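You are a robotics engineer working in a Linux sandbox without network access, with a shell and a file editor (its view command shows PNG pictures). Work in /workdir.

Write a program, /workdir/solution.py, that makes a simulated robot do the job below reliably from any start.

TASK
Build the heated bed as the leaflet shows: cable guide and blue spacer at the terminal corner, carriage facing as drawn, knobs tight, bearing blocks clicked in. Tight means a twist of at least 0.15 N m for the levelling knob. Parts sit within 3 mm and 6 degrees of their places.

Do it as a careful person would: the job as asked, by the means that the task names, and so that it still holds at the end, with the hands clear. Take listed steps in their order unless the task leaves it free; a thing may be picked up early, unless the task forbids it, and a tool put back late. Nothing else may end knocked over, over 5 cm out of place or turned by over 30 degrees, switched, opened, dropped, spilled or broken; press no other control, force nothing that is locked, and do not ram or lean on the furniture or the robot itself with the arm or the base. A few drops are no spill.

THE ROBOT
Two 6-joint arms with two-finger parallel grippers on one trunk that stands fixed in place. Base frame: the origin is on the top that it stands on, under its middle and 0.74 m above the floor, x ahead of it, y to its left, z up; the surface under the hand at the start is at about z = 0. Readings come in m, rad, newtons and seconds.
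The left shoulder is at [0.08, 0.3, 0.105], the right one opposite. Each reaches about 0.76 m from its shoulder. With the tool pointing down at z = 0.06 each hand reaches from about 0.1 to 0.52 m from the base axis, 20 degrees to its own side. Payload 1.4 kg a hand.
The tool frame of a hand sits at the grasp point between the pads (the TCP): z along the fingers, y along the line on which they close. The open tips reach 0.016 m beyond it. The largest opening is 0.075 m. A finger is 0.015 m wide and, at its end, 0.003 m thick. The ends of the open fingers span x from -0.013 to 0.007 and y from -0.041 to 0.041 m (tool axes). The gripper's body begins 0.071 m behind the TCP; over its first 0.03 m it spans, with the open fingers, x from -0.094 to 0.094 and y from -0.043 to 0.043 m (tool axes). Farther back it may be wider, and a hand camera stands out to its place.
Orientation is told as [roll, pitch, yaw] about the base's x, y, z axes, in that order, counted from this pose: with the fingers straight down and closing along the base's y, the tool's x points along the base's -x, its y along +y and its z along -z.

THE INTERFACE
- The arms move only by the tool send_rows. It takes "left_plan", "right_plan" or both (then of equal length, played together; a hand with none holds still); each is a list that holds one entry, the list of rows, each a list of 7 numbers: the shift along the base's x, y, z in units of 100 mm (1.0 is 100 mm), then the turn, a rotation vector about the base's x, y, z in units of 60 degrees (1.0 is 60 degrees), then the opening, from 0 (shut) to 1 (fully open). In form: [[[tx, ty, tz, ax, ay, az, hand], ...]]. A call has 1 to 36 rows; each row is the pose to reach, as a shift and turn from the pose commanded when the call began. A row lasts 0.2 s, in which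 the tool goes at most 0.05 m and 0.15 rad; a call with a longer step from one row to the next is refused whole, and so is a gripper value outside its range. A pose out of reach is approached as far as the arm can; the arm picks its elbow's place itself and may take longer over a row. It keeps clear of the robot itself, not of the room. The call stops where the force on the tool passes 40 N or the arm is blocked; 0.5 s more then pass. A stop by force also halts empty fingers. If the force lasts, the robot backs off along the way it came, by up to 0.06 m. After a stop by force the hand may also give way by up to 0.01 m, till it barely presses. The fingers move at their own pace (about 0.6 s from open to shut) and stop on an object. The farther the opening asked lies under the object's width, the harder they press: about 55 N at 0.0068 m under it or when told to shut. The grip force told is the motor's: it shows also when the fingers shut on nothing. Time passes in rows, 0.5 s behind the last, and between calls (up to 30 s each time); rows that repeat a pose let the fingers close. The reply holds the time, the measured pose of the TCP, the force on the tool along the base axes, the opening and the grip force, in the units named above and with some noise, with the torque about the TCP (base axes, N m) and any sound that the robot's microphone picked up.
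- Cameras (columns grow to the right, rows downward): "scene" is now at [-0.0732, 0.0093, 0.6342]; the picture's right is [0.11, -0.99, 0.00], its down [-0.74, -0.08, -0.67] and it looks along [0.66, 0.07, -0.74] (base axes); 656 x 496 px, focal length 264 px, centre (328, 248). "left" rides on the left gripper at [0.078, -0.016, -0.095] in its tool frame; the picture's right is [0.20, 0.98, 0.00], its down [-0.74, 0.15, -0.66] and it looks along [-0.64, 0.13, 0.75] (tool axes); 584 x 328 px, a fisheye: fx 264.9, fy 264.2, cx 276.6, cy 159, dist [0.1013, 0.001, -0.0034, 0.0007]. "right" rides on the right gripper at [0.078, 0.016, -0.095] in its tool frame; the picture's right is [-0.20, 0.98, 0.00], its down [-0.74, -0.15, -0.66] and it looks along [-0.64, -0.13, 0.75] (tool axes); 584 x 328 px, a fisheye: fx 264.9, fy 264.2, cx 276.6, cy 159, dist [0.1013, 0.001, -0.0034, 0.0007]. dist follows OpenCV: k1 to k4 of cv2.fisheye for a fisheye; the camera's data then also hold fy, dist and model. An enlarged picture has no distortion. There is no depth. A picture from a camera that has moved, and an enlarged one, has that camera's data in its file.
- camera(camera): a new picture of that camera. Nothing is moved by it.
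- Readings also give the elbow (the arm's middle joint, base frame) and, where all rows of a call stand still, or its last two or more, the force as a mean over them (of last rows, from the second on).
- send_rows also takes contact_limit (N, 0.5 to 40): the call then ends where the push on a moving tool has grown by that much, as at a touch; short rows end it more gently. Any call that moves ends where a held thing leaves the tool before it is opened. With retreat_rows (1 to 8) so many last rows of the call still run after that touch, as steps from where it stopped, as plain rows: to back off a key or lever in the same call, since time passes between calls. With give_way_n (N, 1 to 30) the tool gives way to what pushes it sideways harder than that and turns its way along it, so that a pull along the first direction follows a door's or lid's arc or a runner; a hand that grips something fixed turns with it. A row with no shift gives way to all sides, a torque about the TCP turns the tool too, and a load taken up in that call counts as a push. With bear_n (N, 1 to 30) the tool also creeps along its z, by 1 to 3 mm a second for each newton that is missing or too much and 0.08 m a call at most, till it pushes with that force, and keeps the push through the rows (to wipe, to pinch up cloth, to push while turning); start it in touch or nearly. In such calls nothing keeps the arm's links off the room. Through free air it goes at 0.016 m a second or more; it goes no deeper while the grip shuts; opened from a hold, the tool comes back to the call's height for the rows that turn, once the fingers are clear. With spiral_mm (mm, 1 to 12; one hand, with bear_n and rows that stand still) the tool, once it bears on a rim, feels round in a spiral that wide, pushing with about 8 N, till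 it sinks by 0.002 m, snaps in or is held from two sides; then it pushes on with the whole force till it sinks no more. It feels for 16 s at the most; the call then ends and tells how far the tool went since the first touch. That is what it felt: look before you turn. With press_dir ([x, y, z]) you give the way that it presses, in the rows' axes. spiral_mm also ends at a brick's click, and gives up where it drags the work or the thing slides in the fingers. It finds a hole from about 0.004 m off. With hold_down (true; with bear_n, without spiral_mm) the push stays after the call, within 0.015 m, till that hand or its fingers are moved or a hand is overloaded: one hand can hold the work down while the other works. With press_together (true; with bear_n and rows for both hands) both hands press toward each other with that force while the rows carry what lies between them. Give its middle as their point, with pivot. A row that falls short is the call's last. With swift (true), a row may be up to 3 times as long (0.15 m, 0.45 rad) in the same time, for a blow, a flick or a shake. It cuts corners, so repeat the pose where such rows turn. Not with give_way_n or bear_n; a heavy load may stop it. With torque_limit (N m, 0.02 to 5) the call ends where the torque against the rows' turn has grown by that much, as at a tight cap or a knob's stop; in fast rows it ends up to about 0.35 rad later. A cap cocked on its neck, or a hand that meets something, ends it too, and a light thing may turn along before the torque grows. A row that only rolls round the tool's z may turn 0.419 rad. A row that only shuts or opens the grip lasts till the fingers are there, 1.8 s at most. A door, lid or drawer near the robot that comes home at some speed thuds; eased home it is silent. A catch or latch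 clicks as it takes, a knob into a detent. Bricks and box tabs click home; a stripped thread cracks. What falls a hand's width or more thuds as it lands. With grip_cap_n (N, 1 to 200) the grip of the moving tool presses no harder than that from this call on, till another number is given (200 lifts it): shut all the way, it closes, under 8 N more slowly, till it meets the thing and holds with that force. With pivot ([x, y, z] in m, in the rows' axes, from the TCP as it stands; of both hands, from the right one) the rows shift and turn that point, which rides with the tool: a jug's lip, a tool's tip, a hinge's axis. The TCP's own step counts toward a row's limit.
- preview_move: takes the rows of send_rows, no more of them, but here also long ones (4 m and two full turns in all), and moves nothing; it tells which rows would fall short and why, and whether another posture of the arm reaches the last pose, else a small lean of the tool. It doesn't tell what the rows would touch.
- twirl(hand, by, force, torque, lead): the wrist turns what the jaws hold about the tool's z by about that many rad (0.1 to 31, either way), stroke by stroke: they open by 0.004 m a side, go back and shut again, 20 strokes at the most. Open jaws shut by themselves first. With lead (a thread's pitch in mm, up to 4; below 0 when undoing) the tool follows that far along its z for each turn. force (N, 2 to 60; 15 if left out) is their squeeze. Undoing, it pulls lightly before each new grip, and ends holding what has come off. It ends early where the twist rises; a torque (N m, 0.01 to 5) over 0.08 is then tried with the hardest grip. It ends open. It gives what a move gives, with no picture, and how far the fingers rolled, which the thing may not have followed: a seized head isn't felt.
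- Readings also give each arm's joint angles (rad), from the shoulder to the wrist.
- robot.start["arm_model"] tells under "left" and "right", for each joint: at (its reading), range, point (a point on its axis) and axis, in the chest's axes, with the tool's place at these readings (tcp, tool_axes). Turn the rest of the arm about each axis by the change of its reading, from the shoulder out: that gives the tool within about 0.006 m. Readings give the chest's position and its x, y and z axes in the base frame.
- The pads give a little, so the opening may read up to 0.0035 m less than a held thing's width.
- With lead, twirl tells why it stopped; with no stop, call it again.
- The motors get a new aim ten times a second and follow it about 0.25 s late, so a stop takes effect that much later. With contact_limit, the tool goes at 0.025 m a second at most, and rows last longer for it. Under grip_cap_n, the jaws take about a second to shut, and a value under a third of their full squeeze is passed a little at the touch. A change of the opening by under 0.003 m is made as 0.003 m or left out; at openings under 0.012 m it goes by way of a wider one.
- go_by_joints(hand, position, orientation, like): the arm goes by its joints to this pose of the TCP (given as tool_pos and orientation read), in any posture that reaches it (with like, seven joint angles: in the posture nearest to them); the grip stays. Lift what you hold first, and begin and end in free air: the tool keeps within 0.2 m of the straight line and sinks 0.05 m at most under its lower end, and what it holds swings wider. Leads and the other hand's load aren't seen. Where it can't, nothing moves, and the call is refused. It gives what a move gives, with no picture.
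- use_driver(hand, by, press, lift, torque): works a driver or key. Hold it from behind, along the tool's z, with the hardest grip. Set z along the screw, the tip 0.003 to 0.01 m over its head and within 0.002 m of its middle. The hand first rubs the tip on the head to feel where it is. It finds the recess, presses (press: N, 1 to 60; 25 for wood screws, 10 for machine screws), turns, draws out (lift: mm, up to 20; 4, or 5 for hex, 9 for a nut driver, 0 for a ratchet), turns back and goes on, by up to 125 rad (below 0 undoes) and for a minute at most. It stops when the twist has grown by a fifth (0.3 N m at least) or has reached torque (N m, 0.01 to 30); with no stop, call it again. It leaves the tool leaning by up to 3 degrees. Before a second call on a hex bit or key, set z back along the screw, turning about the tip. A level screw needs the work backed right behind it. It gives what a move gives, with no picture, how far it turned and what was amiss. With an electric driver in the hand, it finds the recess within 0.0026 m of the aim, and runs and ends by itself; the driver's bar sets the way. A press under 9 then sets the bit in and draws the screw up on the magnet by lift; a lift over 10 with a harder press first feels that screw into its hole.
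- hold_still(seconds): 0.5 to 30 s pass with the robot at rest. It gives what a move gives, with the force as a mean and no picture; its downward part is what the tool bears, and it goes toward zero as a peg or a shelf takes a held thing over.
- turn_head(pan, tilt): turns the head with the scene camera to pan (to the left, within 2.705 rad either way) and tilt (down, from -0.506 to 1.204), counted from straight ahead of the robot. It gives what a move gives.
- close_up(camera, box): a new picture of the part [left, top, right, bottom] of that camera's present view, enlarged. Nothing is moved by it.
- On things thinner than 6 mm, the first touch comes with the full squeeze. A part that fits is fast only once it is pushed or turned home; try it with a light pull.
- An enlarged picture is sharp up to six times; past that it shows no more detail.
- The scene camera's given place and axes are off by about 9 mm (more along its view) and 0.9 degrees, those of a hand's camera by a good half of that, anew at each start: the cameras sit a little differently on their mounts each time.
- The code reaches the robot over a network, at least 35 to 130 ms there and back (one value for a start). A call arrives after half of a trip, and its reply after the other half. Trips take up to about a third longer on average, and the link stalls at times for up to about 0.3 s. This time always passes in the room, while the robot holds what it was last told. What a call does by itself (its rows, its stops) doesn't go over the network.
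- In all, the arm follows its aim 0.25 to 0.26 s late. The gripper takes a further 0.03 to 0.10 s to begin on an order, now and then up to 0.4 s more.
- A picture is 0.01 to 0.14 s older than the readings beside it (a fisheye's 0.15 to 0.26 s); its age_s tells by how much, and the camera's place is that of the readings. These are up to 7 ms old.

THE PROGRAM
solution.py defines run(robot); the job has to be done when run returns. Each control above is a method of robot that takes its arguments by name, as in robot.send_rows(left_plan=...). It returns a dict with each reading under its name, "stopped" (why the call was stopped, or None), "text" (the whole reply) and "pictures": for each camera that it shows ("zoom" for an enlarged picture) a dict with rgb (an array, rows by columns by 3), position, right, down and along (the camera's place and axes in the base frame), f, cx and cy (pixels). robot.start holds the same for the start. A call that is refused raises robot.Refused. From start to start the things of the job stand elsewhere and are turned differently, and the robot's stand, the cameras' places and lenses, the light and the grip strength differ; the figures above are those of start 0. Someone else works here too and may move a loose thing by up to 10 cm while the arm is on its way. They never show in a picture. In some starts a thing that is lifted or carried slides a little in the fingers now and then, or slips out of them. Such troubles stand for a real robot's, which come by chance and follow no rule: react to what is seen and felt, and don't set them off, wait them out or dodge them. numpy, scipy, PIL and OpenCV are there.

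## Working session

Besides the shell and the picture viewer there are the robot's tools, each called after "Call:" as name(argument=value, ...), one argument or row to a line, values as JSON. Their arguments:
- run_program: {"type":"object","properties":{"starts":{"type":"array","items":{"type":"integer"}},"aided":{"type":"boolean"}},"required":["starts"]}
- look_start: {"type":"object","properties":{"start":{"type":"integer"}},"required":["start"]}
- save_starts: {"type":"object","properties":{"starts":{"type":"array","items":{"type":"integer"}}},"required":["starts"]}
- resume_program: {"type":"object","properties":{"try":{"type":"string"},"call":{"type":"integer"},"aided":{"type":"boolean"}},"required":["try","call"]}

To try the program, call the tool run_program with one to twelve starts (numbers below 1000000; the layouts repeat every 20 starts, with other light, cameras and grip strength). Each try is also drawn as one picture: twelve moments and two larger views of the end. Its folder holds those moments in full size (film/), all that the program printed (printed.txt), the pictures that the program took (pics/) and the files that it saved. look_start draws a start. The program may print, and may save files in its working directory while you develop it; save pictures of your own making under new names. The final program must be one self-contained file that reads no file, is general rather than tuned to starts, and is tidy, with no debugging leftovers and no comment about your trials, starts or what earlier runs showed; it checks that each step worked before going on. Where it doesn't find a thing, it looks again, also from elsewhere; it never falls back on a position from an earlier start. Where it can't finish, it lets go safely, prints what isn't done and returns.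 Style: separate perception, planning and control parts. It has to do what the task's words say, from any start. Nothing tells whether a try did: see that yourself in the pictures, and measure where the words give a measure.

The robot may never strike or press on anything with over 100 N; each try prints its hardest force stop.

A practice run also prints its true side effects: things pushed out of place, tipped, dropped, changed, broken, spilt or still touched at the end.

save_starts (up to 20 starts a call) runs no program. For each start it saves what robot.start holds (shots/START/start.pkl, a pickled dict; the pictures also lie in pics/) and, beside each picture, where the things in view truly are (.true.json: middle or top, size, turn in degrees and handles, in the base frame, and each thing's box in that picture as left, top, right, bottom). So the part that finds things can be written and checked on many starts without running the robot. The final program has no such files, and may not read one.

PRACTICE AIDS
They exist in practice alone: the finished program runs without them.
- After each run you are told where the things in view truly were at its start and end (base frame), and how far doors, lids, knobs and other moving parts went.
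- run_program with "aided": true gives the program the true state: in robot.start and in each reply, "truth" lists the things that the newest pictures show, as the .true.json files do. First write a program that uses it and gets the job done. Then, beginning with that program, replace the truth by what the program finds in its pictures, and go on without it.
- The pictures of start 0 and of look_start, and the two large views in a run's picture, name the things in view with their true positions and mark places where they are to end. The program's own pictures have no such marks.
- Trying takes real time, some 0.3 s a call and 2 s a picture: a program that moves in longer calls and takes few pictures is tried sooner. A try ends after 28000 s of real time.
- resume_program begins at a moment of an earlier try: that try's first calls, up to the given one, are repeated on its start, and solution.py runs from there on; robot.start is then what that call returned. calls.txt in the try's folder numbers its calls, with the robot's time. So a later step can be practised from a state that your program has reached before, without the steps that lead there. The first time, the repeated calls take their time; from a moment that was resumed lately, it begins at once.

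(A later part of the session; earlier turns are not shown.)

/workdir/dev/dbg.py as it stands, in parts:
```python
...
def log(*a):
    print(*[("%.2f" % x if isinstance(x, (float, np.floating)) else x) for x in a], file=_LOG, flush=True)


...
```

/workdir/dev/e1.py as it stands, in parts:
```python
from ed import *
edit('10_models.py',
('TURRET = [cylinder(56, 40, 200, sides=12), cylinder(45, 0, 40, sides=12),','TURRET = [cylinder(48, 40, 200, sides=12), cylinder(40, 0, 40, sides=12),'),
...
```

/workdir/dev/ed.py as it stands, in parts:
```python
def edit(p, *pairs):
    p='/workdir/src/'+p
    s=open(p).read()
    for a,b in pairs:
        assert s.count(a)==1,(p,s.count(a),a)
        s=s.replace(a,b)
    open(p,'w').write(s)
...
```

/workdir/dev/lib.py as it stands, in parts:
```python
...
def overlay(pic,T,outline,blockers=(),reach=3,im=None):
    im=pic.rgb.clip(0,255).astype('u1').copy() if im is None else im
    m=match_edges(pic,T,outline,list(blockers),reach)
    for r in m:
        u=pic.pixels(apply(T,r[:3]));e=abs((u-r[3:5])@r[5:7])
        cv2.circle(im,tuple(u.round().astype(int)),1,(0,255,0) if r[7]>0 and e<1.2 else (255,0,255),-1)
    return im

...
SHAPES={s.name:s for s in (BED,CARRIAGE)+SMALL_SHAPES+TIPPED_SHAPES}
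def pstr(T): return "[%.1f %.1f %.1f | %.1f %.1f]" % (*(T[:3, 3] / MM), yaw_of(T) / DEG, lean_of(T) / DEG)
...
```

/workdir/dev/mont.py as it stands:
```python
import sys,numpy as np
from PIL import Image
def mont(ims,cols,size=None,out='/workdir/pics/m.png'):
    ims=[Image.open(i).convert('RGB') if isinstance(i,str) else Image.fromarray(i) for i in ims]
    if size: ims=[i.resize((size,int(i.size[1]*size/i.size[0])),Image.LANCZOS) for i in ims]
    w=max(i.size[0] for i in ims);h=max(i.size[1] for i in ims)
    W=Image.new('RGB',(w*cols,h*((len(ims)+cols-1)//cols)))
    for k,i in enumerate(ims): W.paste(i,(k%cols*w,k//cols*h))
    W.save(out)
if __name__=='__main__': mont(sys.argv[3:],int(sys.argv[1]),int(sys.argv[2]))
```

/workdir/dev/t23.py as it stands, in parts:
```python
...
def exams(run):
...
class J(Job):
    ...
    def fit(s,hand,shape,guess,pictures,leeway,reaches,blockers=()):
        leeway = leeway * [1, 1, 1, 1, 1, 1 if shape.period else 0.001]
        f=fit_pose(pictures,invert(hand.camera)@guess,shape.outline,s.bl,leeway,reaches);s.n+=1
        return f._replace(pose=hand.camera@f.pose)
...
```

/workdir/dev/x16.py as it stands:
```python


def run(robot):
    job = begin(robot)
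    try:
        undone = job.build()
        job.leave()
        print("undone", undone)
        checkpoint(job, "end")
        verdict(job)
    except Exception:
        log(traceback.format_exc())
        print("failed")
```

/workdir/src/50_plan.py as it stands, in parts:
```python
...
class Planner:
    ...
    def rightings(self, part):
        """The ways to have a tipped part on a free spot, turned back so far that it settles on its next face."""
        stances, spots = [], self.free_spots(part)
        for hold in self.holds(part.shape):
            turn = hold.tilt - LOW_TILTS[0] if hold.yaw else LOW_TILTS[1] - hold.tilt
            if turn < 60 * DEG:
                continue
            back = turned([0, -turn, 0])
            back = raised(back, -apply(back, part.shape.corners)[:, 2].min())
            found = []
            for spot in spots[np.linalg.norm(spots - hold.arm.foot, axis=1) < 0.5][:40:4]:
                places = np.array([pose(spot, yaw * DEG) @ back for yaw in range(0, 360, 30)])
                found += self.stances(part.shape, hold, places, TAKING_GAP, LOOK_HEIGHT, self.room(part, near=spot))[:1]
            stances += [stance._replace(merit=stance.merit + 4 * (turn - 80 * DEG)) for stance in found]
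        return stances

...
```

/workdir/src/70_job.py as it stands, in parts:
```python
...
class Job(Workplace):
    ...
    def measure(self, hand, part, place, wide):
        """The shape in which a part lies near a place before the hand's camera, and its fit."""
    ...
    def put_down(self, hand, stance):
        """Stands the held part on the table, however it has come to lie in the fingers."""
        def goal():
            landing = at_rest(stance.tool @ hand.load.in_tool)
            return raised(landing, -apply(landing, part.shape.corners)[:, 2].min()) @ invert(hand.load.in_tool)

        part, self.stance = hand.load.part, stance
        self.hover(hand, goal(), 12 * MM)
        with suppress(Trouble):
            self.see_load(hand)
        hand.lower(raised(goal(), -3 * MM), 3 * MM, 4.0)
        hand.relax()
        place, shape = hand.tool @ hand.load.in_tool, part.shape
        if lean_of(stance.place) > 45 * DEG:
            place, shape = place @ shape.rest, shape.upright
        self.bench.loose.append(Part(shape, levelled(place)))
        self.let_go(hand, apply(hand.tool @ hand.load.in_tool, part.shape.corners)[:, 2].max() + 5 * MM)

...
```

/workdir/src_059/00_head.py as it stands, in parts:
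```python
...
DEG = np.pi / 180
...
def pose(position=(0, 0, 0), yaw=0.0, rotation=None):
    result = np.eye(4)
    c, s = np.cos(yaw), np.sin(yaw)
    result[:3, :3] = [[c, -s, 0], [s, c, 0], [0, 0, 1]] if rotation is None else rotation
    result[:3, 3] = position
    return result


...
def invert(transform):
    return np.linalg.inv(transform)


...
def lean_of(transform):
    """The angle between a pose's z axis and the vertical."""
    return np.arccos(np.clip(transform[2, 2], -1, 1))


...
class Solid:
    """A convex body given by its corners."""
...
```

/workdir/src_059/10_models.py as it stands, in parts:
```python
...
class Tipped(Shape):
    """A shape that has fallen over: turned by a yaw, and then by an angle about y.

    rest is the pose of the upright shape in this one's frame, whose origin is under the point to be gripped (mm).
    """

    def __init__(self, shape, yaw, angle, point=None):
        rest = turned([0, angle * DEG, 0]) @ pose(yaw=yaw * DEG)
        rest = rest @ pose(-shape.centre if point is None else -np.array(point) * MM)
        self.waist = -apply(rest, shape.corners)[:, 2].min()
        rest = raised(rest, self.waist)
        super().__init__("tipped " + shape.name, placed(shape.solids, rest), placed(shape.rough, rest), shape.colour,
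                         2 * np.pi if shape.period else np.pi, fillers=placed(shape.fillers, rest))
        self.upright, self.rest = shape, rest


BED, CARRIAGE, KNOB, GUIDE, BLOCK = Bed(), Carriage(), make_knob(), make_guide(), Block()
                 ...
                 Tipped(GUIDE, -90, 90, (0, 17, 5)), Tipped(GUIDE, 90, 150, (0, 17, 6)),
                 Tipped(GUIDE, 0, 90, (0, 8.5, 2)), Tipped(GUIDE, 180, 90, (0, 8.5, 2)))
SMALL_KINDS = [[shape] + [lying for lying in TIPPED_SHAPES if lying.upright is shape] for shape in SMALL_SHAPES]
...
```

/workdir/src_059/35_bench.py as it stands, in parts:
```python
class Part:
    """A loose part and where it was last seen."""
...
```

```bash
cd /workdir/dev; cat > t33.py <<'E'
"""t33.py: leaning knobs, replayed"""
import sys
runs=sys.argv[1:];sys.argv=sys.argv[:1]
src=open('/workdir/dev/t23.py').read().split('n=0;sup=[]')[0]
exec(src)
import lib
extra=[Tipped(KNOB,0,a) for a in (60,30)]
for s,a in zip(extra,(60,30)): s.name='lean%d'%a
lib.TIPPED_SHAPES+=tuple(extra);lib.SMALL_KINDS[0]+=extra
ims=[]
for run in runs:
    for r in exams(run):
        if r['shape']!='knob': continue
        j=J();j.n=0;j.bl=[Solid(c) for c in r['blockers']];j.bench=NS(beside=lambda *a:[],is_mounted=lambda *a:False)
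        hand=NS(camera=r['camera'],picture=lambda *a:r['P'][-1],own_solids=lambda:j.bl[:10])
        place=r['camera']@r['guess'];sh=SHAPES[r['shape']]
        t=time.time();shape,fit=j.measure(hand,Part(sh,place),place,r['P'][0])
        if shape is not sh or fit.support<.8:
            print(run,r['tag'],'->',shape.name,pstr(place),pstr(fit.pose),pstr(fit.pose@shape.rest),'%.2f'%fit.support,j.n,'%.1fs'%(time.time()-t))
            n='/tmp/l%d.png'%len(ims);Image.fromarray(overlay(r['P'][-1],invert(r['camera'])@fit.pose,shape.outline,j.bl)).save(n);ims.append(n)
print(' '.join(ims))
E
python3 t33.py 058_start218 059_start289 058_start230 055_start171 055_start186 055_start189 055_start199 2>&1 | cut -c1-190
```

```text
058_start218 244 -> lean60 [544.2 157.5 -0.0 | 0.0 0.0] [529.2 144.0 0.9 | 8.6 10.0] [520.8 144.1 16.9 | 2.8 51.1] 0.88 18 3.1s
058_start218 256 -> lean60 [543.7 147.4 -0.0 | 0.0 0.0] [528.6 144.6 1.7 | 8.6 10.6] [520.0 144.6 17.6 | 2.9 50.4] 0.93 18 3.0s
058_start218 276 -> lean60 [546.5 154.5 0.0 | 0.0 0.0] [528.8 144.1 1.9 | 8.2 10.9] [520.2 144.4 17.8 | 1.6 50.4] 0.83 18 2.9s
058_start218 288 -> lean60 [542.0 143.0 0.0 | 0.0 0.0] [528.5 145.0 1.2 | 9.3 10.2] [520.1 144.6 17.2 | 4.9 50.4] 0.95 18 2.9s
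058_start218 300 -> lean60 [543.5 154.7 0.0 | -0.0 0.0] [528.0 144.2 1.6 | 8.7 9.7] [519.8 144.1 17.7 | 3.2 51.3] 0.84 18 2.9s
058_start218 312 -> lean60 [543.7 146.5 0.0 | -0.0 0.0] [528.9 143.9 1.8 | 8.5 10.8] [520.3 143.9 17.8 | 2.8 50.2] 0.91 18 3.0s
058_start218 332 -> lean30 [546.3 160.9 0.0 | -0.0 0.0] [520.5 143.3 5.9 | 5.8 21.2] [520.8 144.2 16.4 | 1.9 50.9] 0.87 18 3.0s
058_start218 344 -> lean60 [543.3 145.9 0.0 | 0.0 0.0] [529.0 144.1 1.7 | 8.8 11.1] [520.3 144.1 17.7 | 2.6 50.0] 0.92 18 3.0s
058_start218 356 -> lean60 [543.4 149.1 -0.0 | 0.0 0.0] [529.2 144.7 1.4 | 9.1 10.5] [520.7 144.5 17.4 | 4.0 50.3] 0.94 18 2.9s
058_start218 368 -> lean30 [543.1 161.6 0.0 | -0.0 0.0] [520.6 143.7 6.3 | 5.8 20.3] [520.8 144.5 16.8 | 2.4 50.0] 0.91 18 2.8s
058_start218 388 -> lean60 [543.5 153.5 -0.0 | 0.0 0.0] [528.9 144.3 1.6 | 7.9 10.8] [520.4 144.5 17.6 | 1.4 50.4] 0.85 18 3.0s
059_start289 289 -> lean30 [493.6 160.4 -0.0 | 0.0 0.0] [480.4 151.4 3.2 | -15.0 5.4] [476.6 152.8 12.8 | -16.1 25.1] 0.63 14 2.7s
059_start289 308 -> lean30 [494.5 160.6 0.0 | 0.0 0.0] [479.9 152.1 4.1 | -7.7 0.5] [476.7 152.6 14.1 | -7.7 30.5] 0.52 14 2.7s
059_start289 320 -> lean60 [491.4 154.1 0.0 | -0.0 0.0] [483.4 152.9 0.4 | 6.4 11.5] [474.6 151.5 16.1 | 8.3 48.6] 0.96 23 3.5s
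059_start289 337 -> lean30 [492.9 165.1 0.0 | -0.0 0.0] [475.4 152.3 5.4 | -1.5 17.1] [475.3 152.5 15.9 | -2.6 47.1] 0.97 18 3.4s
059_start289 349 -> lean60 [492.2 154.0 0.0 | 0.0 0.0] [483.7 152.4 0.5 | 4.9 12.5] [474.5 151.8 16.1 | 4.1 47.5] 0.96 23 3.8s
059_start289 373 -> lean30 [494.7 160.2 0.0 | -0.0 0.0] [471.3 151.3 4.4 | 5.9 25.7] [472.7 151.5 14.7 | 5.8 55.7] 0.77 14 2.8s
059_start289 385 -> lean30 [499.9 155.7 0.0 | -0.0 0.0] [472.6 150.0 5.0 | -9.1 25.8] [473.7 152.1 15.2 | -19.6 53.9] 0.79 14 2.8s
059_start289 397 -> lean60 [491.5 150.2 -0.0 | 15.0 0.0] [481.9 156.3 -1.7 | 12.5 13.8] [475.1 151.2 14.3 | 28.6 53.2] 0.97 18 3.7s
059_start289 409 -> lean30 [490.0 151.5 -0.0 | 15.0 0.0] [474.9 150.4 5.1 | 0.1 19.9] [475.1 151.3 15.5 | -3.6 49.6] 0.97 18 3.7s
059_start289 428 -> lean30 [494.8 160.7 -0.0 | 15.0 0.0] [480.3 152.5 3.8 | -8.0 0.4] [477.1 152.9 13.8 | -7.9 30.3] 0.51 14 2.9s
058_start230 407 -> lean60 [490.5 11.9 -0.0 | 15.0 0.0] [474.5 17.2 5.3 | 52.9 13.8] [474.0 9.8 21.9 | 73.9 58.9] 0.88 30 3.6s
058_start230 431 -> knob [194.6 -312.7 0.0 | 15.0 0.0] [194.1 -312.6 -1.9 | 20.1 0.8] [194.1 -312.6 -1.9 | 20.1 0.8] 0.68 30 4.1s
058_start230 593 -> t2 knob [475.0 53.2 4.0 | 0.0 0.0] [450.8 39.4 3.7 | 87.6 14.5] [455.5 32.5 22.9 | 174.8 89.3] 0.96 26 4.1s
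058_start230 612 -> t4 knob [470.3 56.7 4.0 | 15.0 0.0] [455.9 40.4 2.4 | -93.2 3.5] [457.4 46.5 22.1 | 0.5 91.1] 0.92 26 4.2s
058_start230 631 -> t3 knob [471.2 56.6 4.0 | 15.0 0.0] [456.1 41.1 2.1 | 86.0 3.4] [456.7 34.1 21.5 | 170.5 88.7] 0.92 26 4.0s
058_start230 650 -> t4 knob [472.5 56.7 4.0 | -0.0 0.0] [456.3 41.2 1.9 | -93.9 3.4] [457.7 47.1 21.6 | 0.9 91.5] 0.93 26 4.2s
058_start230 669 -> t2 knob [472.6 56.9 4.0 | 0.0 0.0] [461.3 39.6 3.3 | 87.6 15.0] [455.9 33.0 22.4 | 1.3 89.0] 0.91 26 4.2s
058_start230 700 -> t2 knob [453.5 24.7 4.0 | 15.0 0.0] [450.5 38.3 4.8 | 87.5 14.8] [455.3 32.0 24.2 | -177.3 91.4] 0.94 26 4.2s
055_start171 405 -> knob [449.4 -52.2 0.0 | 15.0 0.0] [449.4 -52.2 0.0 | 15.0 0.0] [449.4 -52.2 0.0 | 15.0 0.0] 0.00 5 1.2s
055_start171 412 -> knob [440.3 -76.3 4.0 | 15.0 0.0] [437.7 -79.5 11.8 | 47.6 21.2] [437.7 -79.5 11.8 | 47.6 21.2] 0.79 30 4.4s
055_start171 435 -> knob [438.7 -75.1 4.0 | -0.0 0.0] [437.1 -79.8 11.0 | 18.7 20.9] [437.1 -79.8 11.0 | 18.7 20.9] 0.78 55 5.2s
055_start186 462 -> lean30 [288.5 -17.8 9.5 | -0.0 0.0] [288.9 21.9 25.5 | 49.3 30.0] [283.8 16.0 32.4 | 49.2 0.2] 1.00 30 3.2s
055_start186 566 -> t2 knob [381.0 -447.8 -0.0 | 0.0 0.0] [367.1 -424.8 -18.6 | 108.3 20.3] [373.8 -435.7 -2.0 | 133.2 71.5] 0.57 30 3.0s
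055_start186 669 -> t2 knob [285.9 5.7 9.5 | 15.0 0.0] [290.0 27.6 20.2 | 33.0 13.6] [280.1 22.9 38.1 | 15.1 77.0] 0.55 55 4.8s
055_start186 746 -> t4 knob [286.9 37.8 9.5 | -0.0 0.0] [286.2 28.4 18.5 | -148.4 6.3] [293.8 31.2 37.6 | -73.3 85.9] 0.59 30 3.5s
055_start186 770 -> t3 knob [290.9 17.3 9.5 | 15.0 0.0] [288.3 25.5 17.5 | 125.9 0.8] [292.4 20.3 37.0 | -146.0 89.6] 0.57 30 4.0s
055_start186 800 -> lean30 [290.5 18.1 9.5 | 15.0 0.0] [291.9 27.0 19.0 | 108.1 10.0] [291.4 23.1 28.6 | 102.7 29.2] 0.60 30 3.2s
055_start186 830 -> t3 knob [290.5 16.0 9.5 | 0.0 0.0] [288.0 25.3 17.4 | 125.2 1.9] [292.0 20.6 37.1 | -140.2 90.9] 0.55 30 3.4s
055_start186 866 -> knob [271.0 3.2 9.5 | -0.0 0.0] [271.8 0.6 5.9 | 13.8 0.0] [271.8 0.6 5.9 | 13.8 0.0] 0.15 21 3.2s
055_start186 885 -> t3 knob [267.5 -3.0 4.0 | 0.0 0.0] [253.9 -29.7 0.0 | 19.7 0.1] [247.8 -31.9 19.6 | 109.9 90.0] 0.29 53 2.9s
055_start186 1001 -> lean30 [289.8 18.0 9.5 | 15.0 0.0] [291.1 25.4 18.6 | 107.3 9.6] [290.5 21.7 28.3 | 101.8 30.8] 0.62 30 3.7s
055_start186 1025 -> t4 knob [290.5 17.5 9.5 | 15.0 0.0] [288.2 25.2 17.2 | -53.2 0.2] [284.3 30.3 36.9 | 37.3 90.2] 0.53 30 3.5s
055_start186 1049 -> t4 knob [290.5 16.4 9.5 | 15.0 0.0] [287.8 25.1 17.4 | -53.4 0.1] [284.0 30.3 37.0 | 36.9 90.1] 0.54 30 3.3s
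055_start186 1081 -> t4 knob [290.5 16.5 9.5 | 15.0 0.0] [289.7 25.4 16.5 | -52.2 1.3] [285.4 30.1 36.2 | 38.8 90.4] 0.53 30 3.3s
055_start189 206 -> knob [419.9 -160.4 -0.0 | -0.0 0.0] [419.6 -160.5 -1.2 | -3.3 0.5] [419.6 -160.5 -1.2 | -3.3 0.5] 0.79 30 4.2s
/tmp/l0.png /tmp/l1.png /tmp/l2.png /tmp/l3.png /tmp/l4.png /tmp/l5.png /tmp/l6.png /tmp/l7.png /tmp/l8.png /tmp/l9.png /tmp/l10.png /tmp/l11.png /tmp/l12.png /tmp/l13.png /tmp/l14.png /tmp/
```

```bash
cd /workdir/dev; cat > /tmp/e92.py <<'E'
from ed import *
edit('10_models.py',
("""        self.upright, self.rest = shape, rest
""","""        self.upright, self.rest, self.angle = shape, rest, angle * DEG
"""),
("""Tipped(GUIDE, 180, 90, (0, 8.5, 2)))""","""Tipped(GUIDE, 180, 90, (0, 8.5, 2)), Tipped(KNOB, 0, 48))"""),
("A shape that has fallen over: turned","A shape that has fallen over or leans on something: turned"))
edit('50_plan.py',
("""            if turn < 60 * DEG:
                continue
""","""            turn = min(turn, part.shape.angle)
            if turn < min(60 * DEG, part.shape.angle - 30 * DEG):
                continue
"""),
("stance.merit + 4 * (turn - 80 * DEG)","stance.merit + 4 * (turn - min(80 * DEG, part.shape.angle))"))
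edit('70_job.py',("if lean_of(stance.place) > 45 * DEG:","if lean_of(stance.place) > 10 * DEG:"))
E
PYTHONPATH=$PYTHONPATH:. python3 /tmp/e92.py; sed -i 's/^extra=.*/extra=[]/' t33.py; python3 t33.py 058_start218 059_start289 2>&1 | cut -c1-170 | head -21; cd ..; ls runs/058_start218/ck_* runs/059_start289/ck_* | xargs -n1 basename | tr '\n' ' '; grep TROUBLE runs/058_start218/log.txt | head -3
```

```text
058_start218 244 -> t12 knob [544.2 157.5 -0.0 | 0.0 0.0] [525.8 145.0 2.2 | 9.9 0.6] [521.2 144.3 17.0 | 9.8 48.6] 0.82 14 2.7s
058_start218 256 -> t12 knob [543.7 147.4 -0.0 | 0.0 0.0] [524.5 144.2 2.8 | 7.9 4.4] [520.1 144.6 17.7 | 3.4 50.1] 0.93 14 2.5s
058_start218 276 -> t12 knob [546.5 154.5 0.0 | 0.0 0.0] [529.7 146.5 -0.3 | 10.4 0.1] [525.0 145.7 14.5 | 10.3 48.0] 0.74 14 2.6s
058_start218 288 -> t12 knob [542.0 143.0 0.0 | 0.0 0.0] [525.1 145.8 2.3 | 12.7 0.1] [520.4 144.7 17.1 | 12.6 48.1] 0.94 12 2.2s
058_start218 300 -> t12 knob [543.5 154.7 0.0 | -0.0 0.0] [525.2 145.4 3.1 | 10.0 0.1] [520.5 144.6 17.9 | 10.0 47.9] 0.85 12 2.5s
058_start218 312 -> t12 knob [543.7 146.5 0.0 | -0.0 0.0] [525.3 144.6 3.0 | 11.1 0.3] [520.5 143.8 17.7 | 10.8 47.9] 0.91 12 2.4s
058_start218 332 -> t12 knob [546.3 160.9 0.0 | -0.0 0.0] [527.2 146.4 0.5 | 10.8 1.1] [522.7 145.6 15.3 | 10.4 49.1] 0.84 14 2.7s
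058_start218 344 -> t12 knob [543.3 145.9 0.0 | 0.0 0.0] [524.8 143.6 2.8 | 7.8 4.9] [520.3 144.1 17.7 | 2.6 50.0] 0.92 14 2.5s
058_start218 356 -> t12 knob [543.4 149.1 -0.0 | 0.0 0.0] [525.8 145.3 2.6 | 11.4 0.2] [521.0 144.4 17.3 | 11.4 47.8] 0.85 12 2.3s
058_start218 368 -> t12 knob [543.1 161.6 0.0 | -0.0 0.0] [525.8 145.2 1.8 | 9.7 0.3] [521.1 144.4 16.6 | 9.4 48.2] 0.85 12 2.4s
058_start218 388 -> t12 knob [543.5 153.5 -0.0 | 0.0 0.0] [525.5 145.7 3.1 | 10.4 0.1] [520.7 144.8 17.8 | 10.3 47.9] 0.83 14 2.5s
059_start289 289 -> t12 knob [493.6 160.4 -0.0 | 0.0 0.0] [476.1 155.5 -0.1 | 15.6 13.1] [473.6 151.6 14.7 | 30.1 54.4] 0.93 14 2.2s
059_start289 308 -> t12 knob [494.5 160.6 0.0 | 0.0 0.0] [480.1 152.3 0.2 | 3.0 0.5] [475.1 152.0 15.0 | 2.9 47.5] 0.82 14 2.2s
059_start289 320 -> t12 knob [491.4 154.1 0.0 | -0.0 0.0] [479.5 152.0 1.3 | 5.4 0.1] [474.8 151.6 16.1 | 5.4 48.1] 0.94 17 2.7s
059_start289 337 -> t12 knob [492.9 165.1 0.0 | -0.0 0.0] [480.1 152.5 1.0 | 0.5 0.3] [475.2 152.5 15.8 | 0.5 47.7] 0.95 12 2.3s
059_start289 349 -> t12 knob [492.2 154.0 0.0 | 0.0 0.0] [479.1 152.2 1.4 | 5.5 0.1] [474.3 151.7 16.1 | 5.6 48.0] 0.90 17 2.5s
059_start289 373 -> t12 knob [494.7 160.2 0.0 | -0.0 0.0] [479.7 152.2 0.5 | 3.3 0.3] [474.8 151.9 15.2 | 3.3 47.7] 0.85 14 2.2s
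059_start289 385 -> t12 knob [499.9 155.7 0.0 | -0.0 0.0] [478.8 152.5 0.6 | 5.4 0.6] [474.2 152.1 15.4 | 5.2 48.6] 0.69 14 2.2s
059_start289 397 -> t12 knob [491.5 150.2 -0.0 | 15.0 0.0] [479.5 151.7 -0.3 | 6.2 0.2] [474.8 151.2 14.5 | 6.2 48.2] 0.82 12 2.4s
059_start289 409 -> t12 knob [490.0 151.5 -0.0 | 15.0 0.0] [481.9 151.8 -1.2 | 6.0 0.1] [477.1 151.3 13.6 | 6.0 48.1] 0.57 12 2.4s
059_start289 428 -> t12 knob [494.8 160.7 -0.0 | 15.0 0.0] [480.1 152.4 0.3 | 3.1 0.4] [475.2 152.2 15.0 | 3.0 47.6] 0.82 14 2.4s
ck_blue_spacer.pkl ck_cable_guide.pkl ck_carriage.pkl ck_end.pkl ck_held_blue_spacer.pkl ck_held_cable_guide.pkl ck_held_carriage.pkl ck_held_knob_2.pkl ck_held_knob_3.pkl ck_held_orange_spacer_1.pkl ck_held_orange_spacer_2.pkl ck_held_orange_spacer_3.pkl ck_knob_2.pkl ck_orange_spacer_1.pkl ck_orange_spacer_2.pkl ck_orange_spacer_3.pkl ck_prepared.pkl ck_start.pkl ck_trouble_351.pkl ck_trouble_576.pkl ck_trouble_591.pkl ck_trouble_601.pkl ck_trouble_623.pkl ck_trouble_633.pkl ck_trouble_643.pkl ck_trouble_653.pkl ck_trouble_674.pkl ck_trouble_684.pkl ck_trouble_693.pkl ck_trouble_702.pkl ck_trouble_724.pkl ck_blue_spacer.pkl ck_cable_guide.pkl ck_carriage.pkl ck_end.pkl ck_held_blue_spacer.pkl ck_held_cable_guide.pkl ck_held_carriage.pkl ck_held_knob_1.pkl ck_held_orange_spacer_1.pkl ck_held_orange_spacer_2.pkl ck_held_orange_spacer_3.pkl ck_orange_spacer_1.pkl ck_orange_spacer_2.pkl ck_orange_spacer_3.pkl ck_prepared.pkl ck_start.pkl ck_trouble_231.pkl ck_trouble_697.pkl ck_trouble_750.pkl ck_trouble_772.pkl ck_trouble_791.pkl ck_trouble_800.pkl ck_trouble_809.pkl ck_trouble_818.pkl ck_trouble_836.pkl ck_trouble_844.pkl ck_trouble_853.pkl ck_trouble_862.pkl ck_trouble_880.pkl TROUBLE install the knob is not seen where it was 
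TROUBLE install the knob is not seen on its stud 
TROUBLE install the knob is not seen where it was 
```

```bash
cd /workdir; python3 dev/build.py dev/x16.py runs/059_start289/ck_trouble_750.pkl
```

```text
resume at call 750 of runs/059_start289
2567 lines
```

Call:
resume_program(
  try="059_start289",
  call=750,
)

```text
start 289: the program ran to its end; ended at 1790 s after 1067 calls; force stops 0; side effects: none; picture: runs/060_start289/film.png
truly, at the start (base frame, m): heated bed middle [0.386, 0.05, 0.017], turned -80.0 degrees; cable guide middle [0.354, -0.176, 0.009], turned -21.0 degrees; short spacer middle [0.254, -0.258, 0.007], turned -115.0 degrees; tall spacer middle [0.184, -0.229, 0.009], turned -9.0 degrees; tall spacer middle [0.441, -0.118, 0.009], turned 100.0 degrees; tall spacer middle [0.329, -0.284, 0.009], turned 69.0 degrees; bed carriage middle [0.333, 0.353, 0.014], turned -91.0 degrees; levelling knob middle [0.318, -0.39, 0.007], turned -171.0 degrees; levelling knob middle [0.425, -0.171, 0.007], turned -34.0 degrees; levelling knob middle [0.404, -0.263, 0.007], turned 50.0 degrees; levelling knob middle [0.42, -0.334, 0.007], turned -173.0 degrees; bearing block middle [0.621, -0.143, 0.013], turned -174.0 degrees; bearing block middle [0.507, -0.236, 0.013], turned 171.0 degrees; bearing block middle [0.475, -0.409, 0.013], turned -65.0 degrees; leaflet middle [0.644, 0.11, 0.133], turned -95.0 degrees
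truly, at the end (base frame, m): heated bed middle [0.39, 0.054, 0.017], turned -82.0 degrees; tall spacer middle [0.294, 0.126, 0.013], turned 137.0 degrees; bed carriage middle [0.389, 0.054, 0.036], turned -82.0 degrees; levelling knob middle [0.318, -0.042, 0.032], turned -116.0 degrees; levelling knob middle [0.462, 0.15, 0.032], turned 110.0 degrees; levelling knob middle [0.294, 0.126, 0.032], turned 60.0 degrees; levelling knob middle [0.486, -0.018, 0.032], turned 178.0 degrees; bearing block middle [0.394, 0.019, 0.039], turned 99.0 degrees; bearing block middle [0.408, 0.093, 0.039], turned -82.0 degrees; bearing block middle [0.361, 0.087, 0.039], turned -82.0 degrees; filament guide middle [0.285, -0.852, 0.045], turned -90.0 degrees; spool roller middle [0.285, -0.904, 0.02], turned 0.0 degrees; roller rest middle [0.285, -0.91, 0.011], turned -90.0 degrees
trouble: no hand reaches the part's place
trouble: no hand reaches the part's place
trouble: no hand reaches the part's place
undone []
```

```bash
cd /workdir; grep -E "^(leg|TROUBLE|CHECKPOINT)|threaded|STALL|  down|  seat" runs/060_start289/log.txt | cut -c1-190 | head -60; python3 dev/build.py dev/x16.py runs/058_start218/ck_trouble_576.pkl
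```

```text
CHECKPOINT prepared calls 751 time 611.80 real 433
TROUBLE mend no hand reaches the part's place 
CHECKPOINT trouble 751 calls 751 time 611.80 real 433
TROUBLE mend no hand reaches the part's place 
CHECKPOINT trouble 756 calls 756 time 615.00 real 437
TROUBLE mend no hand reaches the part's place 
CHECKPOINT trouble 760 calls 760 time 617.70 real 441
  seat knob 1 [ 0.    0.    2.25 -0.   -0.   -0.  ] 0.00
leg knob 1 left 0 15.00 [487.6 155.3 -0.0 | 15.0 0.0]  [442.4 151.2 25.0 | 39.6 0.0] 0.76 0.66
leg knob 1 left 0 8.00 [479.4 152.4 0.0 | 4.2 0.0] relay [460.0 225.0 -5.1 | 0.0 37.0] -1.05 0.14
CHECKPOINT held knob 1 calls 796 time 665.90 real 492
leg knob 1 left 0 8.00 [451.0 223.7 0.0 | 0.6 0.0]  [442.4 151.2 25.0 | 39.6 0.0] 0.91 0.75
CHECKPOINT held knob 1 calls 823 time 690.90 real 511
  threaded knob 1 2.25 [ 1.01 -0.3  -3.42 -0.13 -0.49  0.29]
  down [-0.12  0.36 -5.04 -0.01  0.15 -0.04]
  seat knob 1 [-0.4   0.62  4.52 -0.52 -0.08 30.23] 0.93
  seat knob 1 [ 0.1   0.34 -0.08 -1.03  0.47 10.99] 0.93
CHECKPOINT knob 1 calls 921 time 825.30 real 685
leg knob 4 right 0 8.00 [389.1 -261.7 -0.0 | 15.0 0.0] relay [185.0 -75.0 0.0 | 60.0 0.0] 0.90 0.92
CHECKPOINT held knob 4 calls 935 time 843.20 real 696
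leg knob 4 left 0 8.00 [185.8 -73.3 0.0 | 60.4 0.0]  [279.2 127.1 25.0 | -50.9 0.0] 0.91 0.90
CHECKPOINT held knob 4 calls 965 time 873.20 real 718
  threaded knob 4 2.25 [ 0.34  0.09 -3.88 -0.11  0.66 -0.14]
  down [ 0.24 -0.31 -5.04  0.01 -0.18  0.06]
  seat knob 4 [-0.42 -0.32  5.94 -0.56  1.08 29.66] 1.00
  seat knob 4 [-0.16 -0.37  0.92 -1.14  0.72 -8.13] 0.98
CHECKPOINT knob 4 calls 1068 time 1010.90 real 878
leg knob 2 right 0 28.00 [407.8 -336.2 0.0 | 0.0 0.0]  [474.2 -15.4 25.0 | 37.9 0.0] 0.49 -0.75
CHECKPOINT held knob 2 calls 1085 time 1029.20 real 890
  threaded knob 2 2.25 [ 1.1  -0.14 -3.95 -0.12  0.25 -0.02]
  down [ 0.21  0.32 -4.74  0.31 -0.25  0.05]
  seat knob 2 [-0.3  -0.5   4.43 -0.52 -0.43  0.75] 0.96
  seat knob 2 [ 0.07  0.32  0.29 -1.37 -0.01 20.03] 0.96
CHECKPOINT knob 2 calls 1437 time 1364.10 real 1348
leg knob 3 right 0 8.00 [306.6 -386.4 0.0 | 15.0 0.0]  [304.9 -40.1 25.0 | 37.9 0.0] 0.87 0.94
CHECKPOINT held knob 3 calls 1452 time 1378.80 real 1360
  threaded knob 3 2.25 [ 0.22 -0.05 -3.71 -0.25  0.86 -0.01]
  down [-0.98 -0.09 -4.56  0.25 -0.   -0.14]
  seat knob 3 [-0.49  0.45  0.66 -1.14 -0.26  0.14] 0.97
  seat knob 3 [ 0.15 -0.32  0.94 -1.13 -0.64 25.56] 0.99
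CHECKPOINT knob 3 calls 1580 time 1529.60 real 1554
leg bearing block 1 right 0 15.00 [489.6 -235.9 -0.0 | 0.0 0.0] relay [235.0 -75.0 0.0 | 30.0 0.0] 0.86 0.82
CHECKPOINT held bearing block 1 calls 1593 time 1569.40 real 1598
leg bearing block 1 left 90 8.00 [237.8 -73.1 0.0 | 30.2 0.0]  [395.6 95.7 25.0 | -82.1 0.0] 0.94 0.07
CHECKPOINT held bearing block 1 calls 1626 time 1604.40 real 1622
  seat bearing block 1 [-0.17 -1.01  0.89  0.12  0.26  0.15] 0.97
CHECKPOINT bearing block 1 calls 1658 time 1627.80 real 1649
leg bearing block 2 right 90 28.00 [462.0 -410.7 0.0 | 60.0 0.0]  [348.0 88.3 25.0 | -82.5 0.0] 0.49 -0.53
leg bearing block 2 right 90 28.00 [458.7 -407.7 0.0 | 114.4 0.0]  [348.0 88.3 25.0 | -82.5 0.0] 0.38 -0.53
CHECKPOINT held bearing block 2 calls 1680 time 1653.40 real 1666
  seat bearing block 2 [-0.45 -0.58  0.33 -0.05  0.51  0.24] 0.58
CHECKPOINT bearing block 2 calls 1716 time 1680.40 real 1699
leg bearing block 3 right 49 50.00 [601.7 -146.9 -0.0 | 0.0 0.0] relay [485.0 -150.0 0.0 | -60.0 0.0] -1.66 -1.62
CHECKPOINT held bearing block 3 calls 1733 time 1711.20 real 1731
leg bearing block 3 right 90 22.00 [496.4 -150.6 0.0 | -101.8 0.0]  [381.7 20.1 25.0 | -82.6 0.0] 0.60 -0.17
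CHECKPOINT held bearing block 3 calls 1763 time 1738.70 real 1752
  seat bearing block 3 [-1.18  0.66 -0.01  0.23 -0.2   0.48] 0.81
CHECKPOINT bearing block 3 calls 1800 time 1763.40 real 1781
  seat bearing block 1 [-0.42 -1.    1.09 -0.04  0.12  0.08] 0.96
  seat bearing block 2 [-0.46 -1.01  1.24 -0.08  0.22  0.07] 0.90
resume at call 576 of runs/058_start218
2567 lines
```

```bash
cd /workdir; awk '/CHECKPOINT held knob 3/{f=1} /CHECKPOINT knob 3/{f=0} f' runs/060_start289/log.txt | grep -v "^   \." | cut -c1-160 | sed -n '9,26p;$p'; awk '/CHECKPOINT held knob 3/{f=1} /CHECKPOINT knob 3/{f=0} f' runs/060_start289/log.txt | grep "^stroke" | cut -c1-100;  awk '/CHECKPOINT held knob 2/{f=1} /CHECKPOINT knob 2/{f=0} f' runs/060_start289/log.txt | grep -E "^(sweep|stroke)" | cut -c1-100 | sed -n '1,4p;$p'
```

```text
  fit heated bed ['d349', 'd350'] [377.6 57.6 -0.4 | -82.1 0.1] -> [377.8 57.6 -0.6 | -82.1 0.2] 0.93 321 [0.05 0.1  0.08]
  centred [ -0.01   0.02 -11.65]
  fit knob ['d351'] [306.3 -38.4 28.7 | 38.1 0.1] -> [305.8 -38.8 29.3 | 38.2 0.8] 0.99 242 [0.07 0.02 0.06]
  in tool [-1.4 -0.1 20.8 | -179.8 171.6] -> [-0.8 -0.1 20.1 | -179.9 170.9] [-0.67 -0.01  0.63 -0.11  0.7   0.1 ]
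  fit heated bed ['d352'] [377.8 57.6 0.0 | -82.1 0.0] -> [377.5 57.4 -0.6 | -81.9 0.1] 1.00 159 [0.21 0.25 0.3 ]
  fit heated bed ['d353', 'd354'] [377.5 57.4 -0.6 | -81.9 0.1] -> [377.6 57.4 -0.8 | -81.8 0.1] 0.94 281 [0.05 0.09 0.07]
  threaded knob 3 2.25 [ 0.22 -0.05 -3.71 -0.25  0.86 -0.01]
  down [-0.98 -0.09 -4.56  0.25 -0.   -0.14]
  fit heated bed ['d355'] [377.6 57.4 0.0 | -81.8 0.0] -> [377.1 57.2 4.0 | -81.8 0.2] 0.96 167 [0.2  0.27 0.35]
  fit heated bed ['d356', 'd357'] [377.1 57.2 4.0 | -81.8 0.2] -> [376.6 56.4 4.7 | -81.9 0.1] 0.77 278 [0.05 0.1  0.1 ]
  fit knob ['d358'] [304.5 -39.7 32.1 | -81.9 0.1] -> [304.9 -39.2 30.5 | -81.7 1.2] 0.97 213 [0.04 0.08 0.08]
  fit knob ['d359'] [304.5 -39.7 32.1 | -71.9 0.1] -> [304.9 -39.2 30.5 | -81.7 1.2] 0.97 213 [0.04 0.08 0.08]
  fit knob ['d360'] [304.5 -39.7 32.1 | -61.9 0.1] -> [304.9 -39.2 30.5 | -51.7 1.2] 0.97 209 [0.02 0.08 0.08]
  seat knob 3 [-0.49  0.45  0.66 -1.14 -0.26  0.14] 0.97
sweep right 30 8.00 3.72
  fit knob ['d361'] [304.5 -39.7 27.3 | 0.0 0.0] -> [305.7 -39.1 28.9 | 8.1 0.8] 0.94 251 [0.05 0.06 0.07]
  fit knob ['d362'] [304.5 -39.7 27.3 | 10.0 0.0] -> [305.7 -39.1 28.9 | 8.1 0.8] 0.94 250 [0.05 0.06 0.07]
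  fit knob ['d363'] [304.5 -39.7 27.3 | 20.0 0.0] -> [305.8 -39.1 28.9 | 8.1 0.8] 0.94 250 [0.05 0.06 0.07]
  seat knob 3 [ 0.15 -0.32  0.94 -1.13 -0.64 25.56] 0.99
stroke 0 [305.75 -39.11  28.9 ] [-0.86  1.24 -0.28  0.03  0.11  0.04] []
stroke 1 [306.55 -40.8   28.51] [-0.73  0.85 -1.22 -0.01  0.46  0.06] []
stroke 2 [307.78 -41.81  28.13] [ 0.11  0.68 -1.98  0.23  0.15 -0.05] []
stroke 3 [307.82 -41.86  27.7 ] [ 0.38  1.22 -1.93 -0.09  0.3   0.29] []
stroke 4 [307.27 -41.34  27.13] [-0.48  1.09 -1.    0.24  0.42  0.13] []
stroke 5 [307.54 -42.27  26.94] [-0.37 -0.38 -1.59 -0.13  0.33  0.06] []
stroke 6 [307.39 -41.73  26.26] [ 0.18  0.34 -1.33  0.07  0.03 -0.2 ] []
stroke 7 [307.38 -41.84  25.62] [ 0.58 -0.2  -1.06  0.07  0.04 -0.14] []
stroke 8 [307.57 -41.91  25.58] [-0.04 -0.03 -1.3  -0.08  0.2   0.2 ] []
stroke 9 [308.4  -42.52  24.92] [ 0.05  0.88 -0.82 -0.01  0.41 -0.06] []
stroke 10 [306.73 -43.11  24.37] [-0.68  0.63  0.46  0.09  0.25  0.13] []
sweep right 10 22.00 0.94
stroke 0 [473.51 -14.54  31.72] [-0.16  0.2  -0.37 -0.23  0.35  0.03] []
stroke 1 [474.04 -14.2   30.93] [-0.36  0.56  0.98  0.05  0.13 -0.2 ] []
stroke 2 [473.66 -14.56  30.49] [-0.48  1.05  0.23  0.07  0.01  0.01] []
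stroke 36 [473.84 -14.99  27.32] [-0.89  0.54  1.18  0.05  0.24  0.14] []
```

Call:
resume_program(
  try="058_start218",
  call=576,
)

```text
start 218: the program ran to its end; ended at 1507 s after 865 calls; force stops 0; side effects: none; picture: runs/061_start218/film.png
truly, at the start (base frame, m): heated bed middle [0.408, 0.068, 0.017], turned 86.0 degrees; cable guide middle [0.212, -0.018, 0.009], turned 59.0 degrees; short spacer middle [0.351, -0.204, 0.007], turned 22.0 degrees; tall spacer middle [0.139, -0.115, 0.009], turned -129.0 degrees; tall spacer middle [0.442, -0.104, 0.009], turned 165.0 degrees; tall spacer middle [0.206, -0.14, 0.009], turned -89.0 degrees; bed carriage middle [0.299, 0.389, 0.014], turned 121.0 degrees; levelling knob middle [0.354, -0.315, 0.007], turned -64.0 degrees; levelling knob middle [0.429, -0.182, 0.007], turned -87.0 degrees; levelling knob middle [0.433, -0.245, 0.007], turned 0.0 degrees; levelling knob middle [0.564, -0.301, 0.007], turned 91.0 degrees; bearing block middle [0.522, -0.108, 0.013], turned -6.0 degrees; bearing block middle [0.518, -0.217, 0.013], turned -105.0 degrees; bearing block middle [0.619, -0.229, 0.013], turned -179.0 degrees; leaflet middle [0.667, 0.032, 0.133], turned -90.0 degrees
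truly, at the end (base frame, m): heated bed middle [0.408, 0.075, 0.017], turned 81.0 degrees; cable guide middle [0.304, 0.005, 0.012], turned 81.0 degrees; tall spacer middle [0.48, -0.022, 0.013], turned 158.0 degrees; bed carriage middle [0.409, 0.075, 0.036], turned 81.0 degrees; levelling knob middle [0.312, 0.004, 0.032], turned -93.0 degrees; levelling knob middle [0.337, 0.172, 0.032], turned -111.0 degrees; levelling knob middle [0.505, 0.146, 0.032], turned -112.0 degrees; levelling knob middle [0.48, -0.022, 0.032], turned 156.0 degrees; bearing block middle [0.414, 0.11, 0.039], turned 81.0 degrees; bearing block middle [0.38, 0.043, 0.039], turned -99.0 degrees; bearing block middle [0.427, 0.035, 0.039], turned -99.0 degrees; filament guide middle [0.285, -0.852, 0.045], turned -90.0 degrees; spool roller middle [0.285, -0.904, 0.02], turned 0.0 degrees
undone []
```

```bash
cd /workdir; python3 dev/mont.py 2 800 runs/060_start289/d353_* runs/060_start289/d354_* runs/060_start289/d356_* runs/060_start289/d357_*; cat > dev/t34.py <<'E'
import re,glob,sys,numpy as np
z=[];
for pat in sys.argv[1:]:
  for f in sorted(glob.glob(f'runs/{pat}*/log.txt')):
    for line in open(f):
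        m=re.match(r"\s+fit heated bed \['(\w+)', '\w+'\] \[.*?\] -> \[(\S+) (\S+) (\S+) \| (\S+) (\S+)\] (\S+) (\d+)",line)
        if m:
            z.append((float(m[4]),float(m[7]),int(m[8])))
            if abs(z[-1][0])>3.2 or z[-1][1]<.75: print(f[5:17],m[1],z[-1])
z=np.array(z);print(len(z),np.percentile(z[:,0],[0,1,10,50,90,99,100]),np.percentile(z[:,1],[0,1,10,50]))
E
python3 dev/t34.py 058 059 060 061 | tail -40
```

```text
058_start213 d136 (1.2, 0.65, 509)
058_start214 d127 (-1.2, 0.62, 357)
058_start217 d055 (-0.9, 0.7, 377)
058_start217 d168 (1.5, 0.66, 558)
058_start218 d037 (2.7, 0.72, 270)
058_start219 d060 (4.3, 0.83, 424)
058_start219 d096 (1.9, 0.73, 337)
058_start219 d112 (3.7, 0.74, 365)
058_start229 d154 (2.4, 0.56, 431)
058_start230 d456 (2.1, 0.63, 144)
058_start230 d460 (10.2, 0.53, 116)
058_start230 d464 (9.4, 0.53, 117)
058_start249 d116 (4.1, 0.68, 302)
058_start249 d131 (3.4, 0.7, 313)
058_start249 d165 (2.1, 0.74, 335)
059_start223 d470 (3.1, 0.56, 252)
059_start224 d345 (1.8, 0.7, 282)
059_start225 d216 (3.3, 0.88, 332)
059_start225 d416 (3.4, 1.0, 429)
059_start225 d577 (2.9, 0.62, 227)
059_start226 d098 (5.2, 0.71, 335)
059_start226 d185 (3.3, 0.91, 729)
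059_start226 d207 (1.1, 0.67, 236)
059_start226 d308 (3.9, 0.97, 350)
059_start238 d030 (-6.0, 0.7, 277)
059_start289 d144 (3.1, 0.72, 271)
059_start289 d200 (1.7, 0.67, 510)
060_start289 d356 (4.7, 0.77, 278)
061_start218 d116 (5.1, 0.84, 334)
1260 [-6.    -1.8   -0.7    0.4    1.8    3.241 10.2  ] [0.53 0.7  0.92 0.98]
```

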